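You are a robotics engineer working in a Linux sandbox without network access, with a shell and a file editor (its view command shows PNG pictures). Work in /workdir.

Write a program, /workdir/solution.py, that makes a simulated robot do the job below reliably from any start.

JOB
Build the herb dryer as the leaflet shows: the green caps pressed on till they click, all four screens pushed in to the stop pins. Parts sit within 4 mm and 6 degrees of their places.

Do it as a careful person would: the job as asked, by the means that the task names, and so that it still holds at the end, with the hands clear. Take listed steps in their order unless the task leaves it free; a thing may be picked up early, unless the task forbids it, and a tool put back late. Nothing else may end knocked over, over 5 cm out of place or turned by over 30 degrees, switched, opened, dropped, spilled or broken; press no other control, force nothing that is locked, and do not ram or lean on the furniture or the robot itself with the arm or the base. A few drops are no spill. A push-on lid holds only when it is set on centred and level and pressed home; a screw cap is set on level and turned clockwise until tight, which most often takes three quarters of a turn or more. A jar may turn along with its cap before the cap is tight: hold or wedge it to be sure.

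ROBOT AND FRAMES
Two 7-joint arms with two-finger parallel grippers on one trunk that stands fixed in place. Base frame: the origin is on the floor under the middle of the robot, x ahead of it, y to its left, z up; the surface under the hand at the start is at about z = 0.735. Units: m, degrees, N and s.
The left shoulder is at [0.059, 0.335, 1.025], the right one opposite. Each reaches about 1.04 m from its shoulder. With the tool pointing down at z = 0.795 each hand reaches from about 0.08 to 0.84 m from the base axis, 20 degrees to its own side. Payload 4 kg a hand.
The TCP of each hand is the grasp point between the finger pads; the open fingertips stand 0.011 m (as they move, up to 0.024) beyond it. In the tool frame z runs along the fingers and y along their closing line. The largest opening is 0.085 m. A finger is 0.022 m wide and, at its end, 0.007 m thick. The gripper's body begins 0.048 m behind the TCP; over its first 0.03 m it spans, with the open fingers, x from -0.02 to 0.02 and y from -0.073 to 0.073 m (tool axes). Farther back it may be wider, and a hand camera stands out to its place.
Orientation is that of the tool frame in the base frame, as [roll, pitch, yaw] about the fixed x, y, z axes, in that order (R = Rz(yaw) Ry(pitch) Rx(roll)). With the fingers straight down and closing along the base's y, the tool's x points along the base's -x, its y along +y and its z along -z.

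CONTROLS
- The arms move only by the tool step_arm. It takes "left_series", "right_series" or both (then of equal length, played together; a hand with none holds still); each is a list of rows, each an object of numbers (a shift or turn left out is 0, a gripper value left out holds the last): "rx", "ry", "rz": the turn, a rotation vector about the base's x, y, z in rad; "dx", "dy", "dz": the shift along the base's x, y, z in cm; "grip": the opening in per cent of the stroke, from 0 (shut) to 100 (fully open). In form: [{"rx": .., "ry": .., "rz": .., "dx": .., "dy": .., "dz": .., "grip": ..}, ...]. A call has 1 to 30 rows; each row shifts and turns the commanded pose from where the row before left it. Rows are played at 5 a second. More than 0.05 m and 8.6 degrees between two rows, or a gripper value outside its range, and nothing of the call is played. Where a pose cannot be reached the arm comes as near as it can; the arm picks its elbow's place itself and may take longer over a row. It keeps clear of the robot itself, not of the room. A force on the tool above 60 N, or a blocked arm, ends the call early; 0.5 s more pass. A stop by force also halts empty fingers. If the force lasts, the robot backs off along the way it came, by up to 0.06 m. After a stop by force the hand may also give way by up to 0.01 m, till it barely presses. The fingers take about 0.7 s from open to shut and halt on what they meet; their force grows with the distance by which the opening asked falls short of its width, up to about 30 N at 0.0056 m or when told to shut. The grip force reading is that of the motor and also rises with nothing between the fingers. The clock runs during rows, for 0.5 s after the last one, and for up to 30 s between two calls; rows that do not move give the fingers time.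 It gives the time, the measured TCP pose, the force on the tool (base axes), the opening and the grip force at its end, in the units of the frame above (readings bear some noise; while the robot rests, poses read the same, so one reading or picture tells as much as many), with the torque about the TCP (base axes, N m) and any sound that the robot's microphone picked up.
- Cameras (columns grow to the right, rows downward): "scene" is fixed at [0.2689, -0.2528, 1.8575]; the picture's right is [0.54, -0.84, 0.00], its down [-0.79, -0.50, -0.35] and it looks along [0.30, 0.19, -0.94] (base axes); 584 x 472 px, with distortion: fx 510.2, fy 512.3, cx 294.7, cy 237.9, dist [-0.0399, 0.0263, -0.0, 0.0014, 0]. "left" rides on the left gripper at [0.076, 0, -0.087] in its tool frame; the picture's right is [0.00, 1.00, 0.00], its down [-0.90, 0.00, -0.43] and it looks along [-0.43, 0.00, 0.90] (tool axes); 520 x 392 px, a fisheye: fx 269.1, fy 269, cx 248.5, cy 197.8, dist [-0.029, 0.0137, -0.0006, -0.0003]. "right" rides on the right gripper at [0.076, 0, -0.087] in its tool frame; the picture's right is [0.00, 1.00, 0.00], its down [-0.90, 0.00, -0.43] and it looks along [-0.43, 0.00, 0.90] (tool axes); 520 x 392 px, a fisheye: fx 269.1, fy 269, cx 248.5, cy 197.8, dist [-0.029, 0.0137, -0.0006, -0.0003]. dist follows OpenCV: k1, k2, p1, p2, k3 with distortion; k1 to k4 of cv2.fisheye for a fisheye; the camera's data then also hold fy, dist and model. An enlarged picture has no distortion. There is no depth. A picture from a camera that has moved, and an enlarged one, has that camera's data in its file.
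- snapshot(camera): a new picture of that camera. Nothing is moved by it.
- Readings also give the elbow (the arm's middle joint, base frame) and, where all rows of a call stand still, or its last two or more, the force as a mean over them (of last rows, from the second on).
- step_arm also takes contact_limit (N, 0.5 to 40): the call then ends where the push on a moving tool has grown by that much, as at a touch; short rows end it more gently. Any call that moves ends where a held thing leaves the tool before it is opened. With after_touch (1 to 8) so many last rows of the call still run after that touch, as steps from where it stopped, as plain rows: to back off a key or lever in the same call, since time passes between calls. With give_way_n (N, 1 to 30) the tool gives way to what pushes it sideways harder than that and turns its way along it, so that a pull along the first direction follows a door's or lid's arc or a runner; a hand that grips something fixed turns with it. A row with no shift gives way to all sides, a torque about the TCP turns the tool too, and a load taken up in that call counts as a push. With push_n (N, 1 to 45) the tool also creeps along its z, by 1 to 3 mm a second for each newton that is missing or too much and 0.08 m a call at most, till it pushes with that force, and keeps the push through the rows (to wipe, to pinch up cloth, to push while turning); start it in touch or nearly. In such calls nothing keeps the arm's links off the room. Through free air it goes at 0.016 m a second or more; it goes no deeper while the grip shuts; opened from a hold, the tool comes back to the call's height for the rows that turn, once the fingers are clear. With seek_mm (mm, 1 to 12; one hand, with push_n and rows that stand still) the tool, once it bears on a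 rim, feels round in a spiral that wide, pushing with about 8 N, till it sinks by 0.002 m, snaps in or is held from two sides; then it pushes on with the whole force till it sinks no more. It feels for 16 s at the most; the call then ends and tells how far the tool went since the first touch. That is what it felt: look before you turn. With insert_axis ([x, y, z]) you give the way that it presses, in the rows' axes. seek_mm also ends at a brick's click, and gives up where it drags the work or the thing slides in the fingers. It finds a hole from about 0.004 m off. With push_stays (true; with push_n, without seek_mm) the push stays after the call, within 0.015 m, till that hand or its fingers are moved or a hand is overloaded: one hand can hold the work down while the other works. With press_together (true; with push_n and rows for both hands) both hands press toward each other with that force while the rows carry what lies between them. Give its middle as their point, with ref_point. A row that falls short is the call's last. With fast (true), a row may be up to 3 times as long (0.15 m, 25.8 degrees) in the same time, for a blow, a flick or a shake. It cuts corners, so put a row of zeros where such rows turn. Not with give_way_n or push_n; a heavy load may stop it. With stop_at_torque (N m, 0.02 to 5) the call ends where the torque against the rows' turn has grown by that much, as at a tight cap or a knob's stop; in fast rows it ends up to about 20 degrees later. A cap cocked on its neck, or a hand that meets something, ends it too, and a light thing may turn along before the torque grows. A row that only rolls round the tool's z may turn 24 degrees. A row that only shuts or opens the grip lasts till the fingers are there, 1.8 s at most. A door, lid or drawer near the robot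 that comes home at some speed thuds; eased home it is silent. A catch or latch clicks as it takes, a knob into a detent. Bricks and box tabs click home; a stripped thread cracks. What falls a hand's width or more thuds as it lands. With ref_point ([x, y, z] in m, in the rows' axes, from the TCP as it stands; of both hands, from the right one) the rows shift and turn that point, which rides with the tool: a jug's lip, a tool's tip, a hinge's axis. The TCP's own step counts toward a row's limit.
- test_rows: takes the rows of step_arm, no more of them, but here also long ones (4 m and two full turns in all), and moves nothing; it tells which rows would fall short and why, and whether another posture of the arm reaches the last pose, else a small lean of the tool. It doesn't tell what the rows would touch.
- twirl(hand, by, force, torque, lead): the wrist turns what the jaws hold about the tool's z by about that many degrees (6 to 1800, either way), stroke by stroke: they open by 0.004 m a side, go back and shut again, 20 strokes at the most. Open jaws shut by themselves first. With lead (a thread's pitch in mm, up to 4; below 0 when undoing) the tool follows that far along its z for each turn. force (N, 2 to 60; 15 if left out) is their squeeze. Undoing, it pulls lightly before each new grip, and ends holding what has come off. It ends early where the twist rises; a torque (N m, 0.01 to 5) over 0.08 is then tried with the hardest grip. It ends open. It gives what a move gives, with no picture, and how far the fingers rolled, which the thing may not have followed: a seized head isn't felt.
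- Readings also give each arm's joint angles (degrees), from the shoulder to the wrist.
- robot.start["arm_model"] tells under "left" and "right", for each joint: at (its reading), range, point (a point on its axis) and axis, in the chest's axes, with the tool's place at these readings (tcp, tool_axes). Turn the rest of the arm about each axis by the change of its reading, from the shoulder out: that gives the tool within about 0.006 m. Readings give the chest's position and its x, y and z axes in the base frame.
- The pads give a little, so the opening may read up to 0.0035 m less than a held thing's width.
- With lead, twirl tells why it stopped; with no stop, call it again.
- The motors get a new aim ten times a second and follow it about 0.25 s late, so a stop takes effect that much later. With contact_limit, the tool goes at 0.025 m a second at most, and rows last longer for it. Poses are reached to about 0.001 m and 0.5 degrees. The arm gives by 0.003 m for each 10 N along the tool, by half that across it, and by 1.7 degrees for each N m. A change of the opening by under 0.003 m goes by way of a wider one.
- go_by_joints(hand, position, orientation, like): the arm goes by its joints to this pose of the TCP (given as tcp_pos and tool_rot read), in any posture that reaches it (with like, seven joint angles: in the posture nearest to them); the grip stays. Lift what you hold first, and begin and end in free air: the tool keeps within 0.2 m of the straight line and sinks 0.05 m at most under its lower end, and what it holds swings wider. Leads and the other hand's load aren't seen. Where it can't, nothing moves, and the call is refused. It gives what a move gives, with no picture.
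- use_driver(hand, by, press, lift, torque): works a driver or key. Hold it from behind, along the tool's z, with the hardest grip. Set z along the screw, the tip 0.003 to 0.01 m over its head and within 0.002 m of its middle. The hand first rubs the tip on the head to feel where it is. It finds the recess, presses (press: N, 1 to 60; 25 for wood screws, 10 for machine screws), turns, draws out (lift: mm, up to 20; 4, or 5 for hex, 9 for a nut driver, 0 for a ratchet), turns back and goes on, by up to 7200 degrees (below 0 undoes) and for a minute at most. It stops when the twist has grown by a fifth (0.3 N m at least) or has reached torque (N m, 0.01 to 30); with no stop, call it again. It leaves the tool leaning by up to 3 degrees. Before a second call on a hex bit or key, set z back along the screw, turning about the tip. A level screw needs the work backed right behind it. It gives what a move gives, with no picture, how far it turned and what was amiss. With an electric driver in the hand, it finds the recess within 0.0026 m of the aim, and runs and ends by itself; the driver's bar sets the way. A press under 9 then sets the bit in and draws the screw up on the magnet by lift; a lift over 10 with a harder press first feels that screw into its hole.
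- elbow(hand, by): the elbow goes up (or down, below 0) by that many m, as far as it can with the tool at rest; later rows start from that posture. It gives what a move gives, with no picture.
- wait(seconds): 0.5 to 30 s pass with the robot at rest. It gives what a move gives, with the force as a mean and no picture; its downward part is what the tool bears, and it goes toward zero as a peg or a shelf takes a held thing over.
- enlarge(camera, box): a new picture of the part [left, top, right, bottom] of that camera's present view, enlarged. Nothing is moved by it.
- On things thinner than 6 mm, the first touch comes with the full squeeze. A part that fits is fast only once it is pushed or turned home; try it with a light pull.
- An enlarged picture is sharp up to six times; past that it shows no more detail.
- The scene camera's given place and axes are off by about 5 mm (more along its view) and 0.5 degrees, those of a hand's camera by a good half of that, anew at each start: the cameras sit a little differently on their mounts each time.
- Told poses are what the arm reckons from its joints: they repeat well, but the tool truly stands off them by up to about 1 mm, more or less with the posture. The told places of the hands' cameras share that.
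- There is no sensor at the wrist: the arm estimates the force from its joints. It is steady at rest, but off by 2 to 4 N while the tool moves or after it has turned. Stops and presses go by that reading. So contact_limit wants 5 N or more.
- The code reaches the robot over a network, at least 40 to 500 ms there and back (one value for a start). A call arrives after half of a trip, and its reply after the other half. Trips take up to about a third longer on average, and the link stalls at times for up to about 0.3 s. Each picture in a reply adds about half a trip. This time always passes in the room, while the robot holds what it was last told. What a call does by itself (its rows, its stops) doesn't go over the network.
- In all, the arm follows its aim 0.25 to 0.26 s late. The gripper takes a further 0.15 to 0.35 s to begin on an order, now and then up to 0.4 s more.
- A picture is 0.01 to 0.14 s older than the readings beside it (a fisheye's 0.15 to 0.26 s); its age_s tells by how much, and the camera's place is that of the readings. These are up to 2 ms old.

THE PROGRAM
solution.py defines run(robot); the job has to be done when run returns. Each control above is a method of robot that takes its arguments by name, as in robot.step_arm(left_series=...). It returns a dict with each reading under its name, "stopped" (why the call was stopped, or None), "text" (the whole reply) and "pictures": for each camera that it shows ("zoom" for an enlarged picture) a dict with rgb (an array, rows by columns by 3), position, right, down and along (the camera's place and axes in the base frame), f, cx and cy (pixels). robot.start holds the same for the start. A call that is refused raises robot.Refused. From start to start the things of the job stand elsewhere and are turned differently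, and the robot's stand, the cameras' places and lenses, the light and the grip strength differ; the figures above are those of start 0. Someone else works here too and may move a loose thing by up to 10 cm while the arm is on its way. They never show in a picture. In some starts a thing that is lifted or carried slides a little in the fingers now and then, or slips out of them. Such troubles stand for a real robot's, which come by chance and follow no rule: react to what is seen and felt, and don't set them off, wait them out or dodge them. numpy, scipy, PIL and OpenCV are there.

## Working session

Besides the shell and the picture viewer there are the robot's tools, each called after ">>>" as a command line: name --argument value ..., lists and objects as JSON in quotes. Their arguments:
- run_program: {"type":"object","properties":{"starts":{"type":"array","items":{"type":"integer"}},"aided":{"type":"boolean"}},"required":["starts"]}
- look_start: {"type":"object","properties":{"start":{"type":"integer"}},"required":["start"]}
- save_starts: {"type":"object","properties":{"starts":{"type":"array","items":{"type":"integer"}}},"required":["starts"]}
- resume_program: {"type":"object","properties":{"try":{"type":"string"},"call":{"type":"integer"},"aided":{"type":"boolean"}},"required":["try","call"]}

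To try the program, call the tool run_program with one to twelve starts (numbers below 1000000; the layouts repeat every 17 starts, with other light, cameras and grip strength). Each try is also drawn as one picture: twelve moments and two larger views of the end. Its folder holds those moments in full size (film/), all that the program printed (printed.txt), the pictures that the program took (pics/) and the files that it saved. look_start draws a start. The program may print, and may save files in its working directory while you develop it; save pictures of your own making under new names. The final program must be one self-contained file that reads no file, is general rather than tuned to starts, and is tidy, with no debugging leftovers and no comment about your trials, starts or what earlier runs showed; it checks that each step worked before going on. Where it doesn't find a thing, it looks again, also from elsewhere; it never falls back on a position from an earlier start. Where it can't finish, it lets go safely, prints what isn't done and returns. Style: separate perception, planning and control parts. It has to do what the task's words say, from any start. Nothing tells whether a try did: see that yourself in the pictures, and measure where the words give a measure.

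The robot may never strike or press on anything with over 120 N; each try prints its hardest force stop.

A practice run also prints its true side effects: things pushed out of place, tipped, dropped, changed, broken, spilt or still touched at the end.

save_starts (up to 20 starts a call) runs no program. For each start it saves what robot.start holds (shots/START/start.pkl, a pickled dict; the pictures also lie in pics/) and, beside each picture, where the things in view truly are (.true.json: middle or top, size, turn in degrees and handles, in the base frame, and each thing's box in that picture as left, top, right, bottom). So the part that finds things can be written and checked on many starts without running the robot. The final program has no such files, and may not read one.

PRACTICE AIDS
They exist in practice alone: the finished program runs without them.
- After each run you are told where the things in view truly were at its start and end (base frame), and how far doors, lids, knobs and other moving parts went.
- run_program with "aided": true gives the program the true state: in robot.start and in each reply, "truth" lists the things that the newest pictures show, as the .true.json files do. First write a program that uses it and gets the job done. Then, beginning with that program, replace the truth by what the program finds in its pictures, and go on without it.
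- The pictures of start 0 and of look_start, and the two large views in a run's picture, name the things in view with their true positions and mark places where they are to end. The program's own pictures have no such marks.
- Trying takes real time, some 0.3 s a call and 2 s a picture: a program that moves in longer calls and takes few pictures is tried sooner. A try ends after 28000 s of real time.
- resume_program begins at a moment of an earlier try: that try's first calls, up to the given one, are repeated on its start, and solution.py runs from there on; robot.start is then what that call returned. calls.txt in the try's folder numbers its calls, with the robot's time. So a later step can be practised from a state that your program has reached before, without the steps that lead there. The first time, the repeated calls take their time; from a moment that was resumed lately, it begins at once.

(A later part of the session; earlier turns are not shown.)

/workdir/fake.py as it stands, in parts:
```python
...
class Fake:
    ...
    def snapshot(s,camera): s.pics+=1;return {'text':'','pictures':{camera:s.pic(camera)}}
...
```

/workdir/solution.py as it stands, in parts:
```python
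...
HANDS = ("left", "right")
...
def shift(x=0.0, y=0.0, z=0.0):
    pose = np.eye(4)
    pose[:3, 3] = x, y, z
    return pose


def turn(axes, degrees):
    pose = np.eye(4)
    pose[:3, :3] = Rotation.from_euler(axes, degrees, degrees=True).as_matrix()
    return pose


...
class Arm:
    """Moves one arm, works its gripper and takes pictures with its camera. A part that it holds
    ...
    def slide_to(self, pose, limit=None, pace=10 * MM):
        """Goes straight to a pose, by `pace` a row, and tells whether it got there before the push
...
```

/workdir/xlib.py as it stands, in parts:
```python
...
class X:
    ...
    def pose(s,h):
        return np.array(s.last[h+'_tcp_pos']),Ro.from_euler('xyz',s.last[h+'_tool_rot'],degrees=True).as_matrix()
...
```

```bash
cd /workdir && cat src/c_find.py
```

```text
def colour_match(body, views, others):
    """The share of a body's sample points that show their colour, as a mean over its colours."""
    shares = []
    for name, points in body.shape.colours.items():
        points, hits = apply(body.pose, points), []
        for view in views:
            seen = view.sees(points, others)
            seen &= ~body.hides(points + 16 * MM * unit(view.eye - points), view.eye)
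            hits.extend(has_colour(tint(view.colours(points)) - view.board_tint, name)[seen])
        if hits:
            shares.append(np.mean(hits))
    return np.mean(shares) if shares else 0.3


def is_recognised(body, support, views, others):
    """Whether edges and colours together show that the body is there."""
    colour = colour_match(body, views, others)
    return support > 0.45 and colour > 0.25 and support + 0.5 * colour > 0.9


class FlatMap:
    """Several views laid over each other on one level plane, as maps of edges and colours."""

    CELL = 2 * MM
    DIRECTIONS = 8

    def __init__(self, views, plane, bounds, bodies):
        grid = np.meshgrid(*[np.arange(*ends, self.CELL) for ends in bounds], 0.0)
        self.cells = np.stack(grid, axis=-1)[:, :, 0]
        points = apply(plane, self.cells)
        across = ring(0, 0, 0, 1, 2 * self.DIRECTIONS)[:self.DIRECTIONS, :2].astype(np.float32)
        weights, total = 1e-3, 0.4e-3
        for view in views:
            coarse = points[1::3, 1::3]
            seen = view.sees(coarse.reshape(-1, 3), bodies).reshape(coarse.shape[:2])
            weight = (seen * unit(view.eye - coarse)[..., 2] ** 6).astype(np.float32)
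            weight = cv2.resize(weight, points.shape[1::-1])
            flat = sample(view.rgb, view.project(points))
            slopes, tints = contrast(flat, 0.8), tint(flat) - view.board_tint
            layers = [cv2.dilate(edge_response(slopes, direction), None) for direction in across]
            layers += [has_colour(tints, name).astype(np.float32) for name in COLOURS]
            weights, total = weights + weight, total + weight * np.array(layers)
        layers = np.array([cv2.GaussianBlur(layer, (0, 0), 0.7) for layer in total / weights])
        self.edges = layers[:self.DIRECTIONS]
        self.colours = dict(zip(COLOURS, layers[self.DIRECTIONS:]))

    def match(self, points, tangents, colours):
        """For each cell, how well a pattern of edges and colours fits when it is centred there."""
        def shifted(layer, point):
            move = np.c_[np.eye(2), -np.round(point[:2] / self.CELL)]
            return cv2.warpAffine(layer, move, layer.shape[::-1], flags=cv2.INTER_NEAREST)

        score = np.mean([sum(shifted(self.colours[name], point) for point in at) / len(at)
                         for name, at in colours.items()], axis=0)
        score[score < 0.65] = 0
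        rows, columns = np.nonzero(score)
        across = (heading(tangents.T) + 90) / 180
        bins = np.round(across * self.DIRECTIONS).astype(int) % self.DIRECTIONS
        x, y = np.round(points[:, :2] / self.CELL).astype(int).T
        score[rows, columns] *= self.edges[
            bins, np.clip(rows[:, None] + y, 0, score.shape[0] - 1),
            np.clip(columns[:, None] + x, 0, score.shape[1] - 1)].mean(1)
        return score


def likely_poses(shape, rest, views, ground, bounds, bodies, count=6):
    """The best places for a shape that lies on a level ground, as (score, pose)."""
    model = Body(shape, shape.lying(rest))
    points, tangents = model.edge_points(0.4 * UP, min(shape.radius / 8, 5 * MM))
    level = np.abs(points[:, 2] - points[:, 2:]) < 4 * MM
    common = level.sum(1) > 0.6 * level.sum(1).max()
    chosen = level[np.argmax(np.where(common, points[:, 2], -1))]
    flat = FlatMap(views, ground @ shift(z=np.median(points[chosen, 2])), bounds, bodies)
    yaws = [turn("z", yaw) for yaw in ([0] if shape is CAP else range(0, 360, 3))]
    best, best_yaw = np.zeros(flat.cells.shape[:2]), np.zeros(flat.cells.shape[:2], int)
    for index, yaw in enumerate(yaws):
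        score = flat.match(apply(yaw, points[chosen]), apply(yaw, tangents[chosen]),
                           {name: apply(yaw @ model.pose, at) for name, at in shape.colours.items()})
        best_yaw[score > best] = index
        best = np.maximum(best, score)
    found = []
    while len(found) < count and best.max() > 0.1:
        cell = np.unravel_index(best.argmax(), best.shape)
        pose = ground @ shift(*flat.cells[cell]) @ yaws[best_yaw[cell]] @ model.pose
        found.append((best[cell], pose))
        best[norm(flat.cells - flat.cells[cell]) < 16 * MM] = 0
    return found


def mouth_evidence(cap, views, others):
    """Above 0 if the cap's end faces look as they should: dark at the mouth, plain at the top."""
    votes = []
    for view, end in itertools.product(views, (-1, 1)):
        face = apply(cap.pose, np.vstack([ring(0, 0, 9 * end, r, 8)[1:] for r in (2, 7)]) * MM)
        facing = angle_between(view.eye - face[0], end * cap.pose[:3, 2]) < 62
        if facing and view.sees(face, others).all():
            inner, outer = np.median(view.colours(face).sum(1).reshape(2, -1), axis=1)
            votes.append(end * np.clip((inner / (outer + 1) - 0.68) / 0.2, -1, 1))
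    return np.mean(votes) if votes else 0.0


class Workplace:
    """What is known of the things on the table. Mirages are parts that seemed to be there from
    afar but were not on a close look."""

    SEARCHED = (-0.33, 0.40), (-0.60, 0.62)
    FLAT = leeway((1.5, 1.5, 0.05), (0.1, 0.1, 2))
    DRIFT = {BASE: (0.01, 0.01, 0.01), FRAME: (2, 4, 0.01), RAIL: (2, 3, 0.01)}
    PLAY = {FRAME: leeway((0.5, 0.3, 0.02), (0.7, 0.02, 0.08)),
            RAIL: leeway((0.7, 0.7, 0.02), (0.02, 0.02, 0.3))}

    def __init__(self, base_pose):
        self.base, self.board, self.table = (Body(s, base_pose) for s in (BASE, BOARD, TABLE))
        self.grounds = [self.base, self.board, self.table]
        self.fixtures = self.grounds + [Body(HOLDERS, base_pose), Body(WALLS, base_pose)]
        self.loose, self.fitted = self.parts_in_holders(), []
        self.leaflet, self.mirages = None, []

    def parts_in_holders(self):
        return [Body(shape, self.base.pose @ pose)
                for shape, poses in IN_HOLDERS.items() for pose in poses]

    def bodies(self, but=None):
        return [body for body in [*self.fixtures, *self.loose, *self.fitted, self.leaflet]
                if body is not but and body is not None]

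    def missing(self):
        return [shape for shape, count in KIT.items()
                if sum(body.shape is shape for body in self.bodies()) < count]

    def ground_under(self, point):
        """The uppermost of base, board and table that lies under the point, if any."""
        x, y, _ = apply(inv(self.base.pose), point)
        return next((ground for ground in self.grounds
                     if np.all(ground.shape.low[:2] < (x, y))
                     and np.all(ground.shape.high[:2] > (x, y))), None)

    def top_of(self, ground):
        return self.base.pose @ shift(z=ground.shape.high[2])

    def find_leaflet(self, views):
        bounds = (0.1, 0.5), self.SEARCHED[1]
        fits = [fit_body(Body(LEAFLET, pose), views, self.fixtures,
                         leeway((5, 15, 1), (0.2, 1, 2)), shift(*pose[:3, 3]))
                for _, pose in likely_poses(LEAFLET, LEAFLET.rests[0], views,
                                            self.top_of(self.table), bounds, self.fixtures, 3)]
        best = max(fits, key=lambda fit: fit.support, default=None)
        if best and best.support > 0.5:
            self.leaflet = Body(LEAFLET, best.pose)

    def find_loose_parts(self, views, guesses, thorough):
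        """Looks for all parts that are not yet fitted: where they were and where they are guessed
        to be, then all over in their usual attitude and, if thorough, in any attitude."""
        guesses, self.loose = self.loose + guesses, []
        for guess in guesses:
            if guess.shape in self.missing():
                self._admit(guess, views, leeway((3, 2, 1), 1.5))
        for shape in self.missing():
            self._search(shape, shape.rests[:1], [self.board, self.table], views)
        for shape in self.missing() if thorough else ():
            self._search(shape, shape.rests, self.grounds, views)

    def _search(self, shape, rests, grounds, views):
        found = [(score, pose) for rest, ground in itertools.product(rests, grounds)
                 for score, pose in likely_poses(shape, rest, views, self.top_of(ground),
                                                 self._bounds(ground, shape), self.bodies())
                 if score > 0.35 and self._lies_on(Body(shape, pose), ground)]
        for _, pose in sorted(found, key=lambda entry: -entry[0]):
            if shape in self.missing():
                self._admit(Body(shape, pose), views, leeway((3, 3, 2), 2))

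    def _bounds(self, ground, shape):
        low, high = ground.shape.low[:2] - shape.radius, ground.shape.high[:2] + shape.radius
        return np.clip([low, high], *np.transpose(self.SEARCHED)).T

    def _lies_on(self, body, ground):
        grounds = [self.ground_under(point) for point in ring(*body.middle, 6 * MM, 4)]
        return ground in grounds and self.ground_under(body.middle) is not None

    def _admit(self, body, views, spread):
        others = self.bodies()
        core = apply(body.pose, np.vstack(list(body.shape.colours.values())))
        if any(np.mean(other.distance(core, 0.01) < 2 * MM) > 0.2
               for other in self.loose + self.fitted):
            return
        fit = fit_body(body, views, others, spread, shift(*body.pose[:3, 3]))
        body.pose = fit.pose
        doubtful = any(mirage.shape is body.shape and np.mean(mirage.distance(core, 0.02) < 0.01) > 0.5
                       for mirage in self.mirages)
        if is_recognised(body, fit.support - 0.2 * doubtful, views, others):
            self.loose.append(body)

    def measure_loose(self, part, views):
        """Finds a part's exact pose, however it lies, in close views. Tells if it is there."""
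        others, centre, believed = self.bodies(but=part), shift(*part.middle), part.pose
        if part.shape is CAP:
            attitudes = [LEVEL, turn("y", 180)] + [turn("ZY", [a, 90]) for a in range(0, 360, 45)]
            fits = [fit_body(Body(CAP, centre @ attitude), views, others, leeway(3, (14, 14, 0.1)))
                    for attitude in attitudes]
            best = max(fits, key=lambda fit: fit.support
                       + 0.2 * mouth_evidence(Body(CAP, fit.pose), views, others))
        else:
            rolls = (0, -30, 30, 90) if part.shape is RAIL else (0,)
            fits = [fit_body(Body(part.shape, part.pose @ turn("y", roll)), views, others,
                             leeway(3, 3), centre) for roll in rolls]
            best = max(fits, key=lambda fit: fit.support)
        part.pose = best.pose
        if not is_recognised(part, best.support - 0.2 * (part.shape is RAIL), views, others):
            part.pose = believed
            self.mirages.append(Body(part.shape, believed))
            return False
        self._settle(part, views, best.support)
        return True

    def _settle(self, part, views, support):
        """Lays a part exactly flat, and on the ground, if it nearly is and the views agree. One
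        that lies aslant is only kept from reaching into the ground."""
        part.pose = shift(z=-clearance(self.grounds, part.surface, 0).min()) @ part.pose
        centre = shift(*part.middle)
        ups = [(part.pose @ twin @ inv(rest))[:3, 2]
               for rest in part.shape.rests for twin in part.shape.twins]
        up = max(ups, key=lambda axis: axis[2])
        if angle_between(up, UP) < 12:
            flat = Body(part.shape, centre @ inv(along(part.middle, up)) @ part.pose)
            ground = self.top_of(self.ground_under(part.middle) or self.table)
            if abs(height := flat.surface[:, 2].min() - ground[2, 3]) < 3.5 * MM:
                flat.pose = shift(z=-height) @ flat.pose
            fits = [fit_body(flat, [view], self.bodies(but=part), self.FLAT, centre)
                    for view in views]
            if np.mean([fit.support for fit in fits]) > support - 0.06:
                steps = [step_between(flat.pose, fit.pose) for fit in fits]
                part.pose = stepped(flat.pose, np.mean(steps, axis=0))

    def line_up(self, outlooks, guides, point, others):
        """Measures fitted parts from several outlooks (each a list of views from one place) and
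        shifts the views so that near the point they all agree on these parts. Gives the shift of
        each outlook, or None where it does not show them."""
        doubts = MM * np.array([(0.8, 0.8, 0.8)] * len(outlooks)
                               + [self.DRIFT[guide.shape] for guide in guides])
        rows, values, shown = list(np.diag(1 / doubts.ravel())), [0.0] * doubts.size, set()
        for (k, views), (j, guide) in itertools.product(enumerate(outlooks),
                                                        enumerate(guides, len(outlooks))):
            for direction, move in self._apparent_moves(views, guide, point, others):
                row = np.zeros(doubts.shape)
                row[j], row[k] = direction, -direction
                rows.append(row.ravel())
                values.append(direction @ move)
                shown.add(k)
        shifts = [shift(*move) for move in (np.linalg.pinv(rows) @ values).reshape(-1, 3)]
        for k in shown:
            for view in outlooks[k]:
                view.pose = shifts[k] @ view.pose
        for guide, move in zip(guides, shifts[len(outlooks):]):
            if shown and guide is not self.base:
                guide.pose = self.planted(guide.shape, move @ guide.pose)
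                fit = fit_body(guide, sum((outlooks[k] for k in shown), []),
                               others + self.bodies(guide), self.PLAY[guide.shape])
                if fit.support > 0.5:
                    guide.pose = self.planted(guide.shape, fit.pose)
        return [shifts[k] if k in shown else None for k in range(len(outlooks))]

    def _apparent_moves(self, views, guide, point, others):
        """How a guide seems to have moved at the point, once for each direction in which the views
        show that well; a direction's length is its weight. No move shows along the line of sight,
        nor along edges that all run alike."""
        frame = along(point, views[0].eye - point)
        fit, _ = fit_warily(guide, views, others + self.bodies(guide),
                            leeway((2.5, 2.5, 0.05), 0.15), leeway((3.5, 3.5, 1), 0.8), frame)
        move = apply(fit.pose @ inv(guide.pose), point) - point
        variances, axes = np.linalg.eigh(fit.covariance[:2, :2])
        return [(frame[:3, :2] @ axis / np.hypot(doubt, 0.15 * MM), move)
                for doubt, axis in zip(np.sqrt(variances), axes.T)
                if fit.support > 0.5 and doubt < 0.35 * MM]

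    def planted(self, shape, pose):
        """A fitted frame's foot stands in its slot, whatever its top does."""
        if shape is not FRAME:
            return pose
        x, y, _ = apply(inv(self.base.pose) @ pose, (0, 0, 0.18))
        foot = np.array([x, np.sign(y) * 0.0807, -SLOT_DEPTH])
        yaw = heading((inv(self.base.pose) @ pose)[:, 0])
        return self.base.pose @ along(foot, np.array([0, y - foot[1], 0.18])) @ turn("z", yaw)


def find_base(view, table_height):
    """The dryer's base in a wide view, or None."""
    ground = shift(z=table_height + BASE.low[2] - TABLE.high[2])
    spread = leeway((3, 3, 1), (0.3, 0.3, 1.5))
    for _, pose in likely_poses(BASE, LEVEL, [view], ground, ((0.15, 1.0), (-0.6, 0.6)), [], 3):
        fits = [fit_body(Body(BASE, pose @ turn("z", yaw)), [view], [], spread) for yaw in (0, 180)]
        best = max(fits, key=lambda fit: fit.support + 0.05 * fit.pose[0, 0])
        if best.support > 0.7:
            return shift(*best.pose[:3, 3]) @ turn("z", heading(best.pose[:, 0]))
    return None


def calibrate_camera(base, views, others):
    """From views of the base out of several directions: how the camera truly sits on its mount,
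    and where the base truly is. None if too few of the views agree on that."""
    base = Body(BASE, fit_body(base, views, others, leeway(7, (0.001, 0.001, 1.5))).pose)
    fits = [fit_body(base, [view], others, leeway(3, 0.5)) for view in views]
    good = [(view.pose, fit) for view, fit in zip(views, fits) if fit.support > 0.75]

    def unpack(x):
        return from_twist(x[:6]), base.pose @ from_twist(np.r_[x[6:9], 0, 0, x[9]])

    def misfits(x):
        mount, pose = unpack(x)
        parts = [x[:6] / leeway(3, 0.4)]
        for camera, fit in good:
            doubt = fit.covariance + np.diag(leeway(0.3, 0.05) ** 2)
            error = to_twist(inv(pose) @ camera @ mount @ inv(camera) @ fit.pose)
            parts.append(np.linalg.cholesky(inv(doubt)).T @ error)
        return np.concatenate(parts)

    solution = least_squares(misfits, np.zeros(10), x_scale=MM, loss="soft_l1", f_scale=2)
    plausible, *agreeing = np.abs(solution.fun).reshape(-1, 6).max(1) < 5
    return unpack(solution.x) if plausible and sum(agreeing) >= 4 else None
```

```bash
cd /workdir && ls; ls -d */ ; ls runs 2>/dev/null | tail -20; cat sm.sh; cat lg.py; cat par.sh
```

```text
D.npy
__pycache__
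ana.py
build.sh
dev.py
devlog.py
e1.py
e2.py
e3.py
e4.py
e5.py
ed.py
fake.py
lg.py
mont.py
par.sh
pics
rep.py
runs
shots
sm.sh
solution.py
src
start0
state.py
t1.py
t10.py
t11.py
t12.py
t13.py
t14.py
t15.py
t16.py
t17.py
t18.py
t19.py
t2.py
t20.py
t21.py
t22.py
t23.py
t24.py
t25.py
t3.py
t4.py
t5.py
t6.py
t7.py
t8.py
t9.py
tt.py
x_press.py
xlib.py
__pycache__/
pics/
runs/
shots/
src/
start0/
013_start6
014_start6
015_start0
015_start13
015_start2
015_start5
015_start7
015_start8
016_start17
016_start18
016_start19
016_start20
016_start21
016_start22
016_start25
016_start26
016_start28
016_start30
016_start31
016_start33
#!/bin/bash
# short story of a run
for r in "$@"; do echo "== $r"; grep -E "SETBACK|FIT_PART|NEXT_TRANSFER ->|ENTERED|PASS_GATE|SNAP_ON ->|CHECK_A|leant|sound|hear|REFUSED|CRASH" /workdir/runs/$r/log.txt | python3 -c "
import sys,re
o=''
for l in sys.stdin:
    n=l.split()[0][1:];l=l.split('] ',1)[1].strip()
    if l.startswith('FIT_PART'): o+='\n'+n+' '+''.join(w[0] for w in l.split('===== ')[1].replace('of the ','').split())+':'
    elif l.startswith('NEXT'): w=l.split();o+=' '+w[2][0]+w[3]+' '+w[4][4:]+('*' if 'STAGE' in l else '')
    elif l.startswith('PASS'): o+=' G'
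    elif 'MEASURE_ENTERED' in l and 'seated=' not in l: pass
    elif 'ENTERED' in l: o+=' '+l.split('seated=')[1][0]+l.split(' off')[1]
    elif 'SETBACK' in l: o+=' !!'+n+l[10:]
    elif l.startswith('>'): o+=' <'+n+' '+re.sub(r'.*(sound|hear)','',l)[:40].strip()+'>'
    else: o+=' '+l[:60]
print(o.strip())"; done
"""python3 lg.py RUN from to [regex to drop]: compact log"""
import sys,re
a,b=int(sys.argv[2]),int(sys.argv[3]);drop=sys.argv[4] if len(sys.argv)>4 else 'XXXX';last=None
for l in open(f'/workdir/runs/{sys.argv[1]}/log.txt'):
    m=re.match(r'\[(\d+) \d+s\] *(.*)',l)
    if not m or not a<=int(m[1])<=b or re.search(drop,m[2]): continue
    t=m[2].replace('contact_limit=','L').replace('go_by_joints','J').replace('side frame','frame').replace('green cap','cap').replace('top rail','rail').replace('stop pin','pin').replace('gauze ','').replace('-0.0','0').replace(' 0.0',' 0').replace('(0.0','(0').replace('-0 ','0 ').replace('-0)','0)')
    t=re.sub(r'stopped in row (\d+) \(\w+ hand\): the force on the tool changed.*',r'TOUCH\1',t)
    if t.startswith('truth'): t=re.sub(r'-?\d\.\d+(?=[,)])',lambda x:str(round(float(x[0])*1000)),m[2]).replace(',','').replace('truth side ','T ').replace('truth green ','T ').replace('truth top ','T ').replace('truth stop ','T ').replace('truth gauze ','T ')
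    if t.startswith('fit'):
        k=[float(x) for x in re.findall(r'-?\d+\.?\d*',t.split(' s0')[-1].split(' s1')[-1])][1:4]
        if last and last[0]==m[1] and max(abs(x-y) for x,y in zip(k,last[1]))<0.3: continue
        last=m[1],k;t=t[4:]
    print(m[1],t.replace('> ',''))
#!/bin/bash
export OMP_NUM_THREADS=1 OPENBLAS_NUM_THREADS=1 PYTHONWARNINGS=ignore
s=$1; shift; printf "%s\n" "$@" | xargs -P2 -n1 python3 $s
```

```bash
cd /workdir && cat devlog.py; cat fake.py; cat state.py
```

```text
# ---------------- development logging (not part of the final program)
import pickle as _pickle, time as _time, traceback as _tb
_LOG = open("log.txt", "w"); _FITS = open("fits.pkl", "wb"); _S = dict(n=0, clock=0.0, fit=0, quiet=0, truth={})
def _log(*a): print(f"[{_S['n']} {_S['clock']:.0f}s]", *a, file=_LOG, flush=True)
def _r(v, k=1): return "(" + " ".join(f"{x:.{k}f}" for x in v) + ")"
def _pp(T): return _r(T[:3, 3] * 1000) + _r(Rotation.from_matrix(T[:3, :3]).as_euler("xyz", degrees=True))
def _tw(t): return _r(t[:3] * 1000) + _r(np.degrees(t[3:]))
class _Proxy:
    def __init__(s, robot): s._r = robot; s.start = robot.start; s.Refused = robot.Refused
    def __getattr__(s, name):
        def call(**kw):
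            try: r = getattr(s._r, name)(**kw)
            except s.Refused as e:
                _log("REFUSED", name, e, kw if name == 'go_by_joints' else '', _S.get('joints')); raise
            _S['n'] += 1; _S['clock'] = r.get('clock', _S['clock'])
            for k, p in (r.get('pictures') or {}).items(): p['tag'] = f"{_S['n']:03d}_{k}"
            for t in r.get('truth') or []:
                key = (t['name'], tuple(t['centre']), t.get('yaw'), t.get('tilt'))
                if key not in _S['truth']: _S['truth'][key] = 1; _log("  truth", *key)
            if 'left_joint angles' in r: _S['joints'] = (r['left_joint angles'], r['right_joint angles'])
            if name in ('snapshot', 'enlarge'):
                for x in r['text'].split('\n'):
                    if 'heard' in x: _log("  >", name, x[:100])
                return r
            h = kw.get('hand') or ('left' if 'left_series' in kw else 'right')
            extra = [x[:150] for x in r['text'].split('\n') if x and not x.startswith(('left_', 'right_', 'chest', 'clock', 'left joints', 'right joints', 'truth'))]
            rows = kw.get(h + '_series')
            what = f"rows{len(rows)}" + _r([10 * sum(x.get(k, 0) for x in rows) for k in ('dx', 'dy', 'dz')]) + (f" grip{rows[-1]['grip']:.0f}" if 'grip' in rows[-1] else '') + ''.join(f" {k}={v}" for k, v in kw.items() if 'series' not in k) if rows else name
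            if name != 'wait' or extra: _log("  >", h[0], what, _r(np.array(r[h + '_tcp_pos']) * 1000), 'F' + _r(r[h + '_contact_force'], 0), f"gap{r[h + '_finger_gap'] * 1000:.1f}", *extra)
            return r
        return call
_vinit = View.__init__
def _view_init(s, picture, *a): _vinit(s, picture, *a); s.tag = picture.get('tag'); s.meta = {k: picture.get(k) for k in ('f', 'cx', 'cy', 'dist', 'model')}
View.__init__ = _view_init
def _dumpv(views): return [(v.tag, v.meta, v.pose, v.hand.pose, v.hand.shape.boxes[4, 1, 0] * 2, v.board_tint) for v in views]
_fit_body = fit_body
def fit_body(body, views, others, spread, frame=None):
    f = _fit_body(body, views, others, spread, frame); _S['fit'] += 1
    _pickle.dump(dict(id=_S['fit'], call=_S['n'], shape=body.shape.name, pose=body.pose, views=_dumpv(views), others=[(o.shape.name, o.pose) for o in others], spread=spread, frame=frame, out=f.pose, support=f.support), _FITS); _FITS.flush()
    mid = shift(*body.shape.middle)
    _log("    fit" if _S['quiet'] else "  fit", f"#{_S['fit']}", body.shape.name, f"s{f.support:.2f}", _pp(f.pose), 'd' + _tw(step_between(body.pose @ mid, f.pose @ mid)))
    return f
def _wrap(cls, name, after=None, quiet=False, before=None):
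    real = getattr(cls, name)
    def f(s, *a, **k):
        _log(name.upper(), before(s, *a) if before else ''); _S['quiet'] += quiet
        try: r = real(s, *a, **k)
        except Setback as e:
            if not hasattr(e, 'told'): e.told = 1; _log("SETBACK in", name, e)
            raise
        finally: _S['quiet'] -= quiet
        if after: _log(name.upper(), '->', after(s, r, *a))
        return r
    setattr(cls, name, f)
def _desc(s, m, part, src, goal):
    t = lambda T: f"{angle_between(T[:3, 2], -UP):.0f}{'^' if T[2, 0] > 0.05 else 'v' if T[2, 0] < -0.05 else ''}/{heading(T[:, 0] if abs(T[2, 0]) < .9 else T[:, 2]):.0f}"
    return f"{m.arm.hand} {t(m.pick.pose @ m.grasp.pose)}>{t(m.place.pose @ m.grasp.pose)} area{m.grasp.area} cost{m.cost:.1f} {_pp(m.grasp.pose)}" + ('' if m.station is goal else ' STAGE ' + _pp(m.place.pose))
_wrap(Job, 'calibrate', lambda s, r, arm: f"{arm.hand} mount {_tw(to_twist(arm.mount))} base {_pp(r)}", True)
_wrap(Job, 'survey', lambda s, r, *a: f"missing {[m.name for m in s.place.missing()]} leaflet {s.place.leaflet and _pp(s.place.leaflet.pose)} " + ' '.join(b.shape.name.split()[-1] + _r(b.middle * 1000, 0) for b in s.place.loose), True)
_wrap(Job, 'fit_part', before=lambda s, step: f"===== {step.name}")
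_wrap(Job, 'inspect', lambda s, r, p, st: _pp(p.pose), True)
_wrap(Job, 'measure_entered', lambda s, r, p, st, *a: f"seen={r} " + _pp(p.pose) + f" ENTERED seated={st.is_seated(p)} off" + _r(st.offset(p) * 1000) + _r(np.degrees(step_between(p.nearest_twin(st.seat()), p.pose)[3:])) + ('' if r else 'UNSEEN'))
_wrap(Workplace, 'line_up', lambda s, r, *a: ' '.join('None' if t is None else _r(t[:3, 3] * 1000) for t in r), True)
_wrap(Job, 'post_watcher', lambda s, r, arm, st, *a: f"{len(r)} angle {angle_between(*[apply(x.pose @ CAMERA, np.zeros(3)) - apply(st.held_at(st.gates()[0].distance), st.gates()[0].lead).mean(0) for x in s.arms]):.0f}")
_wrap(Job, 'snap_on', lambda s, r, arm, st, *a: f'{st.name} {r}')
_free = Job.survey
def _count(s, g):
    _S['setbacks'] = _S.get('setbacks', -1) + 1
    if _S['setbacks'] > DEV_MAX: raise RuntimeError('too many setbacks')
    _free(s, g)
Job.survey = _count
_wrap(Planner, 'next_transfer', _desc)
for _n in DEV_WRAPS: _wrap(Job, _n)
_run = run
def run(robot):
    for h in HANDS: robot.start['pictures'][h]['tag'] = '000_' + h
    t = _time.time()
    try: _run(_Proxy(robot))
    except Exception: _log("CRASH", _tb.format_exc()); print(_tb.format_exc()[-100:])
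    print(f"calls {_S['n']} clock {_S['clock']:.0f} real {_time.time() - t:.0f} cpu {_time.process_time():.0f}")
"""kinematic dry run of the job with perfect perception: python3 fake.py starts..."""
from dev import *
import sys,dev,traceback
class Fake:
    class Refused(Exception): pass
    def __init__(s,n):
        s.start=start(n);s.clock=0;s.pics=0;s.swings=0
        s.K={h:Kinematics(s.start['arm_model'][h],np.array(s.start['chest position'])) for h in HANDS}
        s.q={h:np.array(s.start[h+'_joint angles']) for h in HANDS};s.gap={h:0.085 for h in HANDS};s.width=0
    def reply(s):
        r={'stopped':None,'text':'','clock':s.clock}
        for h in HANDS:
            T=s.K[h].forward(s.q[h])[0]
            r.update({h+'_tcp_pos':T[:3,3],h+'_tool_rot':Rotation.from_matrix(T[:3,:3]).as_euler('xyz',degrees=True),h+'_joint angles':s.q[h],h+'_finger_gap':s.gap[h],h+'_contact_force':[0,0,0]})
        return r
    def wait(s,seconds): s.clock+=seconds+0.3;return s.reply()
    def go_by_joints(s,hand,position,orientation,like):
        s.swings+=1;s.clock+=np.abs(s.q[hand]-like).max()/20+1.2;s.q[hand]=np.array(like);return s.reply()
    def step_arm(s,left_series=None,right_series=None,**kw):
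        h='left' if left_series else 'right';s.clock+=0.8
        for r in left_series or right_series:
            s.clock+=0.2
            if 'grip' in r: s.gap[h]=max(r['grip']*0.00085,s.width if r['grip']==0 else 0);continue
            if not r: continue
            T=stepped(s.K[h].forward(s.q[h])[0],np.array([r[k] for k in('dx','dy','dz','rx','ry','rz')])/[100,100,100,1,1,1])
            for it in range(2):
                F=s.K[h].forward(s.q[h]+0.01*np.eye(8,7))[0];J=np.c_[F[:7,:3,3]-F[7,:3,3],Rotation.from_matrix(F[:7,:3,:3]@F[7,:3,:3].T).as_rotvec()].T/0.01
                s.q[h]=s.q[h]+np.linalg.pinv(J)@step_between(F[7],T)
        return s.reply()
    def snapshot(s,camera): s.pics+=1;return {'text':'','pictures':{camera:s.pic(camera)}}
    def enlarge(s,camera,box): s.pics+=1;return {'text':'','pictures':{'zoom':s.pic(camera)}}
    def pic(s,h):
        C=s.K[h].forward(s.q[h])[0]@CAMERA
        return dict(s.start['pictures'][h],position=C[:3,3],right=C[:3,0],down=C[:3,1],along=C[:3,2])
def describe(part,m):
    a=m.pick.pose@m.grasp.pose;b=m.place.pose@m.grasp.pose
    t=lambda T:f"{angle_between(T[:3,2],-UP):.0f}{'^' if T[2,0]>0.05 else 'v' if T[2,0]<-0.05 else ''}"
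    return f"{part.shape.name.split()[-1][:3]}:{m.arm.hand[0]}{t(a)}>{t(b)},{m.grasp.span:.0f},c{m.cost:.0f}"
def dry(n,edit=None,only=None):
    Bs=truth(n);robot=Fake(n);out=[];t0=time.time()
    if edit: edit(Bs)
    try: leaf=pickle.load(open(f'/tmp/leaf{n}.pkl','rb'))
    except Exception:
        w=Workplace(Bs[0].pose);dev.fit_body=REAL['fit'];REAL['leaf'](w,start_views(n));leaf=w.leaflet and w.leaflet.pose;pickle.dump(leaf,open(f'/tmp/leaf{n}.pkl','wb'))
    if leaf is None: out.append('NOLEAF')
    dev.find_base=lambda *a:Bs[0].pose
    dev.calibrate_camera=lambda *a:(LEVEL,Bs[0].pose)
    dev.fit_body=lambda b,*a,**k:Fit(b.pose,1.0,np.eye(6)*1e9)
    dev.colour_match=dev.mouth_evidence=lambda *a:1.0
    Workplace.measure_loose=lambda *a:True
    kinds=dict(zip(sorted([b for b in Bs if b.shape is CAP],key=lambda b:b.pose[1,3]),(1,-1,1,-1)))
    def ins(s,arm,step,reach):
        p=arm.load;w=REAL['ins'](s,arm,step,reach);arm.slide_to(arm.tool_for(step.seat()))
        if p.shape is CAP and kinds[p]*step.side*step.rail.x>0: arm.sounds.append('snap')
        return w
    def pw(s,arm,step,reach):
        w=REAL['pw'](s,arm,step,reach);c=np.vstack([step.surroundings(g,0.006) for g in step.gates()]);e=[(a.pose@CAMERA)[:3,3] for a in w]
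        hid=np.any([b.hides(c,e[-1]) for b in s.place.bodies(arm.load)+[arm.body]],axis=0).mean()
        out[-1]+=f"|{angle_between(e[0]-c.mean(0),e[-1]-c.mean(0)):.0f}"+(f"h{hid:.1f}" if hid>0.25 else '');return w
    Job.post_watcher=pw
    Job.insert=ins
    def fl(w,v): w.leaflet=None if leaf is None else Body(LEAFLET,leaf)
    def fp(w,v,g,thorough): w.loose=[b for b in Bs[1:] if b not in w.fitted]
    Workplace.find_leaflet=fl;Workplace.find_loose_parts=fp
    def nt(s,part,src,goal):
        t=time.time();m=REAL['nt'](s,part,src,goal);robot.width=m.grasp.width
        out.append(describe(part,m)+('' if m.station is goal else '*')+(f'({time.time()-t:.0f}s)' if time.time()-t>6 else ''));return m
    def rt(s,arm,goal):
        t=time.time()
        try: r=REAL['rt'](s,arm,goal)
        except Setback:
            o=[arm.other.joints];ends=np.array([arm.joints,goal])
            out.append(f"\n  ROUTE {arm.hand} load {arm.load and arm.load.shape.name} room {s.room(arm,ends,o)} armroom {s.arm_room(arm,ends,o)} {ends.round().tolist()} {[pp(T) for T in arm.kinematics.forward(ends)[0]]}\n");raise
        if time.time()-t>15: out.append(f'[route {len(r)} {time.time()-t:.0f}s]')
        return r
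    Planner.next_transfer=nt;Job.ATTEMPTS=2;Planner.route=rt
    dev.print=lambda *a:out.append(' '.join(map(str,a))) if len(a)==1 and not a[0].startswith('Stopped because the r') and 'could not be fitted' not in a[0] else None
    try: run(robot)
    except Exception: traceback.print_exc()
    print(n,f'clock {robot.clock:.0f} pics {robot.pics} swings {robot.swings} cpu {time.time()-t0:.0f}',*out,flush=True)
REAL=dict(fit=fit_body,leaf=Workplace.find_leaflet,nt=Planner.next_transfer,rt=Planner.route,ins=Job.insert,pw=Job.post_watcher)
if __name__=='__main__':
    for n in sys.argv[1:]: dry(int(n))
from fake import *
def state(n,upto):
    Bs=truth(n);robot=Fake(n);job=Job(robot);job.set_base(Bs[0].pose);w=job.place
    try: w.leaflet=Body(LEAFLET,pickle.load(open(f'/tmp/leaf{n}.pkl','rb')))
    except Exception: pass
    w.loose=Bs[1:];job.steps=assembly_steps(w.base)
    for st in job.steps[:upto]:
        p=job.choose_part(st);p.pose=st.seat();w.loose.remove(p);w.fitted.append(p);st.part=p
    return job
```

```bash
cd /workdir && ls runs/016_start20 runs/016_start20/film; cat runs/016_start20/printed.txt; grep -n -B6 -A3 -m1 "force" runs/016_start20/log.txt | cut -c1-260 | head -30; grep -n "arm was stopped" runs/016_start20/log.txt | cut -c1-200
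```

```text
runs/016_start20:
calls.txt
film
film.png
fits.pkl
log.txt
pics
printed.txt
solution.py

runs/016_start20/film:
00_0s.png
01_20s.png
02_49s.png
03_75s.png
04_100s.png
05_121s.png
06_170s.png
07_204s.png
08_244s.png
09_304s.png
10_363s.png
11_415s.png
rear rail: no grasp brings the top rail to its place
rear rail: the right arm was stopped: stopped (right hand): the force on the tool passed its limit at 67 N (the readings are from after the stop); the commanded pose is now the measured one
rear rail: the right arm was stopped: stopped (right hand): the force on the tool passed its limit at 60 N (the readings are from after the stop); the commanded pose is now the measured one
rear rail: the right arm was stopped: stopped (right hand): the force on the tool passed its limit at 60 N (the readings are from after the stop); the commanded pose is now the measured one
rear rail: the right arm was stopped: stopped (right hand): the force on the tool passed its limit at 60 N (the readings are from after the stop); the commanded pose is now the measured one
Stopped because the rear rail could not be fitted. Not done: rear rail, front rail, right cap of the rear rail, left cap of the rear rail, right cap of the front rail, left cap of the front rail, right stop pin, left stop pin, screen 1, screen 2, screen 3, screen 4.
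calls 206 clock 414 real 810 cpu 89
145-[103 220s]   fit #47 side frame s0.81 (470.8 -165.0 764.9)(0.0 3.5 0.1) d(6.3 -0.7 0.3)(0.4 3.4 -0.0)
146-[103 220s]   fit #48 side frame s0.89 (470.2 -165.0 764.2)(0.0 0.0 0.1) d(0.0 -0.7 -0.2)(0.4 -0.1 0.0)
147-[103 220s]   fit #49 side frame s0.89 (470.2 -165.0 764.2)(0.0 0.0 0.1) d(0.0 -0.7 -0.2)(0.4 -0.1 0.1)
148-[104 224s]   truth side frame (0.471, -0.161, 0.848) 90.0 1
149-[104 224s]   > r rows3(0.0 -0.4 -9.0) contact_limit=7.0 (471.2 -166.4 919.0) F(0 2 1) gap8.8
150-[105 226s]   truth side frame (0.471, -0.161, 0.846) 90.0 1
151:[105 226s]   > r rows7(-0.0 0.2 -6.8) contact_limit=7.0 (471.5 -166.2 916.8) F(-1 -1 1) gap8.8 stopped in row 7 (right hand): the force on the tool changed by as much as was asked; the commanded pose now lies on the row's line, as far along as t
152-[106 228s]   > r rows5(-0.4 0.7 -4.1) contact_limit=7.0 (471.2 -166.3 916.7) F(-0 0 -0) gap8.8 stopped in row 5 (right hand): the force on the tool changed by as much as was asked; the commanded pose now lies on the row's line, as far along as t
153-[107 229s]   truth side frame (0.471, -0.16, 0.845) 90.0 0
154-[107 229s]   > r rows1(0.0 0.0 0.0) grip29 (471.3 -165.3 916.5) F(0 1 -1) gap25.2
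279:[200 402s] SETBACK in survey the right arm was stopped: stopped (right hand): the force on the tool passed its limit at 67 N (the readings are from after the stop); the commanded pose is now the m
283:[201 403s] SETBACK in survey the right arm was stopped: stopped (right hand): the force on the tool passed its limit at 60 N (the readings are from after the stop); the commanded pose is now the m
287:[202 405s] SETBACK in survey the right arm was stopped: stopped (right hand): the force on the tool passed its limit at 60 N (the readings are from after the stop); the commanded pose is now the m
291:[203 406s] SETBACK in survey the right arm was stopped: stopped (right hand): the force on the tool passed its limit at 60 N (the readings are from after the stop); the commanded pose is now the m
```

```bash
cd /workdir && ./sm.sh 016_start20 016_start19 016_start25 | cut -c1-700
```

```text
== 016_start20
56 rsf: r1/0>0/0 462 G T(-0.2 0.6 1.0)(-0.1 0.0 0.0)
112 lsf: l1/0>0/0 462 G T(0.2 -0.4 0.7)(0.0 -0.2 -0.2)
168 rr: !!180 next_transfer no grasp brings the top rail to its place !!200 survey the right arm was stopped: stopped (right hand): the force on the tool passed its limit at 67 N (the readings are from after the stop); the commanded pose is now the measured one !!201 survey the right arm was stopped: stopped (right hand): the force on the tool passed its limit at 60 N (the readings are from after the stop); the commanded pose is now the measured one !!202 survey the right arm was stopped: stopped (right hand): the force on the tool passed its limit at 60 N (the readings are from after the stop); the commanded pose is now the measured one !!203 survey the right arm was stopped: stopped (right
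== 016_start19
59 rsf: r15v/-180>15v/180 473 G T(-0.8 -0.1 1.1)(-1.6 0.0 0.1)
115 lsf: l15v/180>15v/180 473 G T(-0.4 -0.6 0.9)(-0.1 0.1 0.0)
171 rr: l30v/90>30v/90 125 !!188 pick the top rail is not where it was
212 rr: !!220 next_transfer no grasp brings the top rail to its place
237 rr: l28/90>0/-90 105* l30v/90>30v/90 125 G G T(0.4 0.6 -0.5)(0.0 0.4 -0.1)
332 fr: !!342 next_transfer no grasp brings the top rail to its place
361 fr: !!369 next_transfer no grasp brings the top rail to its place
386 fr: !!394 next_transfer no grasp brings the top rail to its place
412 fr: !!420 next_transfer no grasp brings the top rail to its place CRASH Traceback (most recent call last):
== 016_start25
50 rsf: r1/-0>0/0 462 G T(0.5 0.3 1.1)(-0.2 -0.1 -0.2)
104 lsf: l1/0>0/0 462 G T(0.2 -0.0 1.0)(0.1 -0.1 0.0)
161 rr: r0/90>0/90 210 G G T(0.5 -0.1 0.2)(-0.2 -0.3 -0.3)
233 fr: r0/92>0/90 168 G G T(0.5 0.3 0.4)(-0.2 -0.8 0.1)
305 rcrr: r15v/-15>15v/90 264 G SNAP_ON -> right cap of the rear rail False G <372 d: snap stopped in row 8 (right hand): t> SNAP_ON -> right cap of the front rail True
376 rcrr: r15v/-95>75^/60 182 G <419 d: snap stopped in row 8 (right hand): t> SNAP_ON -> right cap of the rear rail True
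423 lcrr: l15v/-60>15v/-165 264 G SNAP_ON -> left cap of the rear rail False G <513 d: snap> SNAP_ON -> left cap of the front rail True
516 lcrr: l15v/15>15v/90 264 G <556 d: snap> SNAP_ON -> left cap of the rear rail True
568 rsp: r14v/30>15v/150 224 G G T(-0.5 -0.1 -0.7)(0.2 0.3 0.0)
641 lsp: l29v/-90>30v/165 177 G G T(-2.3 -1.0 0.4)(0.3 -0.3 0.0)
711 s1: l45^/0>45^/0 168 !!740 fit_part the left arm has no free path
765 s1: l30v/-180>30v/-180 216 G T(2.1 -0.1 -0.5)(-0.4 0.0 -0.8)
816 s2: l15^/0>15^/0 118 G T(1.0 -0.1 -0.1)(-0.5 -0.2 -0.3)
865 s3: l15^/0>15^/0 217 !!894 fit_part the screen left the fingers <895 d: thud stopped (left hand): the held th> !!895 survey the left arm was stopped: stopped (left hand): the held thing left the tool; the commanded pose is now the measured one
933 s3: r15^/0>15^/0 247 G T(1.5 -0.3 0.3)(0.2 0.0 -0.3)
988 s4: !!988 fit_part no screen that fits is in sight
1033 s4: !!1033 fit_part no screen that fits is in sight
1067 s4: !!1067 fit_part no screen that fits is in sight CRASH Traceback (most recent call last):
```

View /workdir/runs/016_start20/film.png

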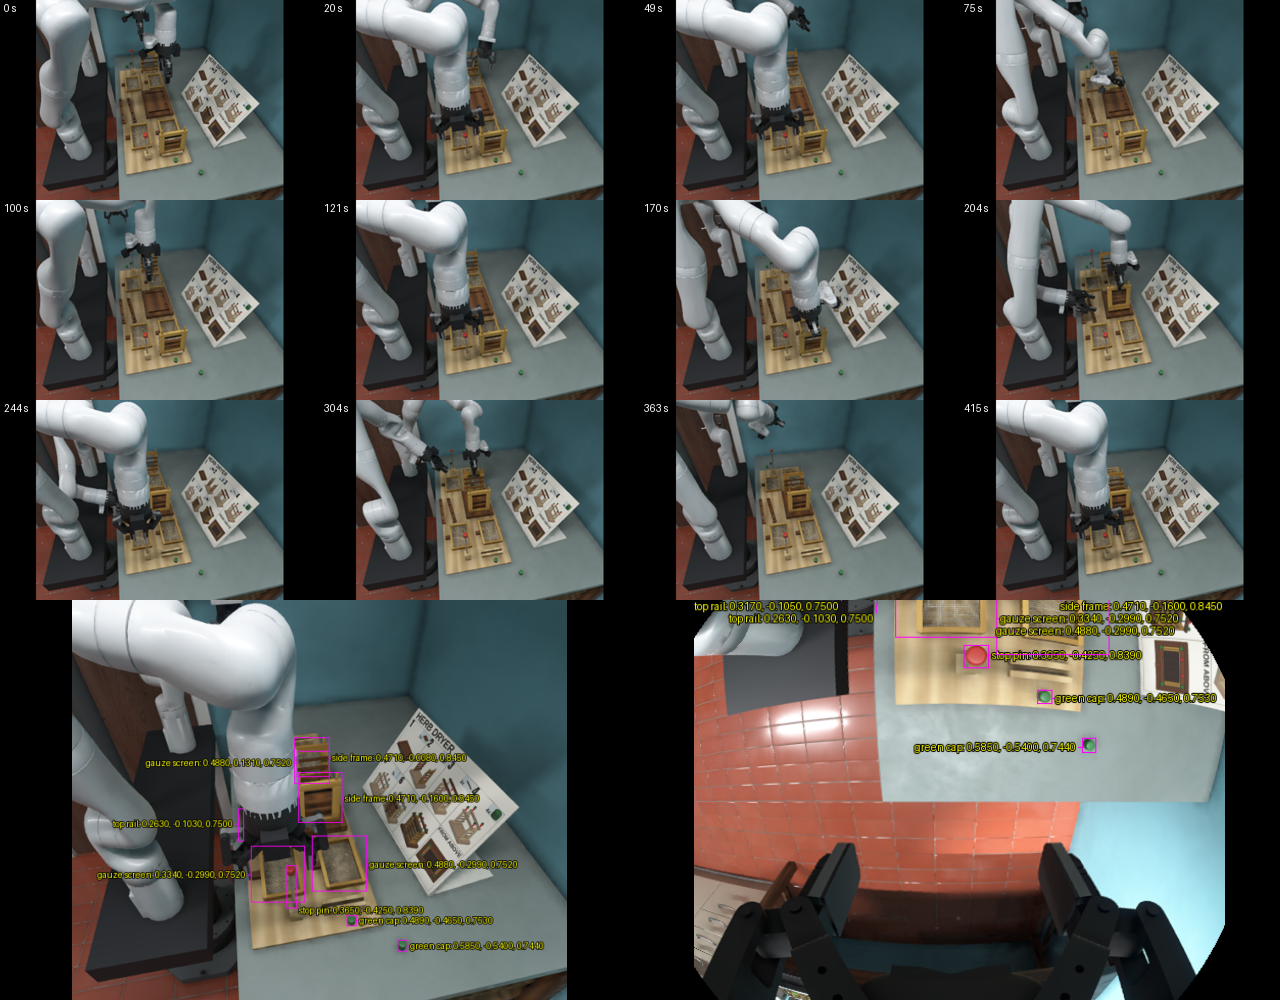

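```bash
cd /workdir && python3 lg.py 016_start20 166 206 'fit #|truth' | cut -c1-220
```

```text
168 MEASURE_ENTERED 
168 LINE_UP 
168 LINE_UP -(-0.1 -0.1 0) (0 0 0.1)
168 MEASURE_ENTERED -seen=True (470.3 -3.7 751.8)(0 0.2 180.0) ENTERED seated=True off(0.2 -0.4 0.7)(0 -0.2 -0.2)
168 FIT_PART ===== rear rail
168 INSPECT 
169 l J (467.3 179.0 1075.4) F(0 0 -2) gap25.2
170 l J (389.4 305.3 1117.8) F(1 1 -1) gap25.2
171 l J (299.9 355.7 1079.5) F(-1 1 0) gap25.2
172 r J (282.0 -44.3 898.7) F(3 0 -4) gap25.2
175 r J (434.4 -52.4 1068.3) F(3 2 -7) gap25.2
176 r J (554.1 -20.0 1205.7) F(6 2 -8) gap25.2
177 r J (452.7 -98.7 1088.6) F(5 2 -6) gap25.2
178 r J (309.1 -145.9 897.9) F(5 1 -3) gap25.2
180 INSPECT -(262.9 -103.8 749.2)(0 0 3.2)
180 NEXT_TRANSFER 
180 SETBACK in next_transfer no grasp brings the rail to its place
180 FREE_HANDS 
180 SURVEY 
181 r J (396.4 33.1 1198.7) F(4 2 -8) gap25.2
182 r J (693.9 -60.1 1283.1) F(6 2 -9) gap25.2
183 r J (687.4 -79.9 1203.1) F(5 1 -7) gap25.2
184 r J (409.2 45.5 1070.5) F(2 1 -3) gap25.2
185 r rows1(0 0 0) grip100 (409.4 45.4 1070.8) F(2 1 -3) gap84.8
188 r J (413.7 -201.4 1070.2) F(2 1 -2) gap84.8
191 r J (535.6 -61.6 1137.1) F(3 1 -2) gap84.8
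192 r J (764.7 -131.4 1307.1) F(1 3 -1) gap84.8
193 r J (765.0 -456.4 1277.8) F(3 4 0) gap84.8
194 r J (634.5 -558.3 1163.3) F(2 2 0) gap84.8
195 r J (453.6 -511.8 1070.2) F(4 1 -4) gap84.8
198 r J (609.8 -608.9 1215.2) F(3 0 -2) gap84.8
199 r J (699.1 -555.2 1478.5) F(2 1 0) gap84.8
200 r J (711.3 -530.8 1518.1) F(-2 -2 -10) gap84.8 stops so far: 1, the hardest at 67 N stopped (right hand): the force on the tool passed its limit at 67 N (the readings are from after the stop); the commanded pose is n
200 SETBACK in survey the right arm was stopped: stopped (right hand): the force on the tool passed its limit at 67 N (the readings are from after the stop); the commanded pose is now the measured one
200 FREE_HANDS 
200 SURVEY 
201 r J (717.6 -509.2 1518.2) F(2 3 -5) gap82.1 stops so far: 2, the hardest at 67 N stopped (right hand): the force on the tool passed its limit at 60 N (the readings are from after the stop); the commanded pose is now 
201 SETBACK in survey the right arm was stopped: stopped (right hand): the force on the tool passed its limit at 60 N (the readings are from after the stop); the commanded pose is now the measured one
201 FREE_HANDS 
201 SURVEY 
202 r J (723.9 -486.5 1519.2) F(-7 2 -12) gap84.8 stops so far: 3, the hardest at 67 N stopped (right hand): the force on the tool passed its limit at 60 N (the readings are from after the stop); the commanded pose is no
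202 SETBACK in survey the right arm was stopped: stopped (right hand): the force on the tool passed its limit at 60 N (the readings are from after the stop); the commanded pose is now the measured one
202 FREE_HANDS 
202 SURVEY 
203 r J (725.4 -477.1 1521.1) F(-8 -1 -13) gap84.8 stops so far: 4, the hardest at 67 N stopped (right hand): the force on the tool passed its limit at 60 N (the readings are from after the stop); the commanded pose is n
203 SETBACK in survey the right arm was stopped: stopped (right hand): the force on the tool passed its limit at 60 N (the readings are from after the stop); the commanded pose is now the measured one
203 FREE_HANDS 
204 r J (669.9 -407.8 1437.2) F(4 3 -4) gap84.8 stops so far: 4, the hardest at 67 N
205 r J (534.6 -456.1 1261.8) F(4 1 -2) gap84.8 stops so far: 4, the hardest at 67 N
206 r J (340.2 -524.3 1079.7) F(1 -1 -2) gap84.8 stops so far: 4, the hardest at 67 N
```

```bash
cd /workdir && cat > x_room.py <<'EOF'

def run(robot):
    arms = [Arm(robot, h) for h in HANDS]
    for arm, y in zip(arms, (0.2, -0.3)):
        for k, (z, pitch) in enumerate(((1.15, 95), (1.3, 80))):
            T = shift(0.45, y, z) @ turn("y", pitch)
            arm.slide_to(T, pace=0.03)
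            p = robot.snapshot(camera=arm.hand)
            print(arm.hand, arm.pose[:3, 3], arm.joints)
EOF
cat src/*.py x_room.py > solution.py
```

```text
(no output)
```

>>> run_program --starts '[20]'

```text
start 20: the program ran to its end; ended at 15 s after 8 calls; force stops 0; side effects: none; picture: runs/017_start20/film.png
truly, at the start (base frame, m): side frame middle [0.481, 0.249, 0.837], turned -90.0 degrees; top rail middle [0.317, -0.105, 0.75], turned -83.0 degrees; stop pin middle [0.367, 0.257, 0.839], turned -90.0 degrees; side frame middle [0.481, -0.418, 0.837], turned 90.0 degrees; top rail middle [0.263, -0.103, 0.75], turned -87.0 degrees; stop pin middle [0.365, -0.425, 0.839], turned -90.0 degrees; gauze screen middle [0.334, 0.131, 0.752], turned -90.0 degrees; gauze screen middle [0.334, -0.299, 0.752], turned -90.0 degrees; gauze screen middle [0.488, 0.131, 0.752], turned -90.0 degrees; gauze screen middle [0.488, -0.299, 0.752], turned -90.0 degrees; green cap middle [0.354, 0.405, 0.744], turned -153.0 degrees; green cap middle [0.585, -0.54, 0.744], turned 167.0 degrees; green cap middle [0.32, 0.364, 0.744], turned -172.0 degrees; green cap middle [0.489, -0.465, 0.753], turned 132.0 degrees; dryer base middle [0.471, -0.084, 0.757], turned -90.0 degrees; dryer leaflet middle [0.765, -0.215, 0.868], turned -84.0 degrees
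truly, at the end (base frame, m): side frame middle [0.481, 0.249, 0.837], turned -90.0 degrees; top rail middle [0.317, -0.105, 0.75], turned -83.0 degrees; stop pin middle [0.367, 0.257, 0.839], turned -90.0 degrees; side frame middle [0.481, -0.418, 0.837], turned 90.0 degrees; top rail middle [0.263, -0.103, 0.75], turned -87.0 degrees; stop pin middle [0.365, -0.425, 0.839], turned -90.0 degrees; gauze screen middle [0.334, 0.131, 0.752], turned -90.0 degrees; gauze screen middle [0.334, -0.299, 0.752], turned -90.0 degrees; gauze screen middle [0.488, 0.131, 0.752], turned -90.0 degrees; gauze screen middle [0.488, -0.299, 0.752], turned -90.0 degrees; green cap middle [0.585, -0.54, 0.744], turned 167.0 degrees; green cap middle [0.489, -0.465, 0.753], turned 132.0 degrees
left [0.4493 0.1984 1.1458] [-50.7 -42.2 -59.  145.   15.  -22.1 131.2]
left [0.4498 0.1983 1.2963] [-50.8 -47.9 -47.6 139.   13.3 -29.1 133.1]
right [ 0.4541 -0.2941  1.1396] [-115.8   24.5 -147.2  144.9  115.2   40.3   61. ]
right [ 0.4548 -0.2942  1.1977] [ -67.4   41.8 -139.4  145.   109.4   86.8   71.4]
```

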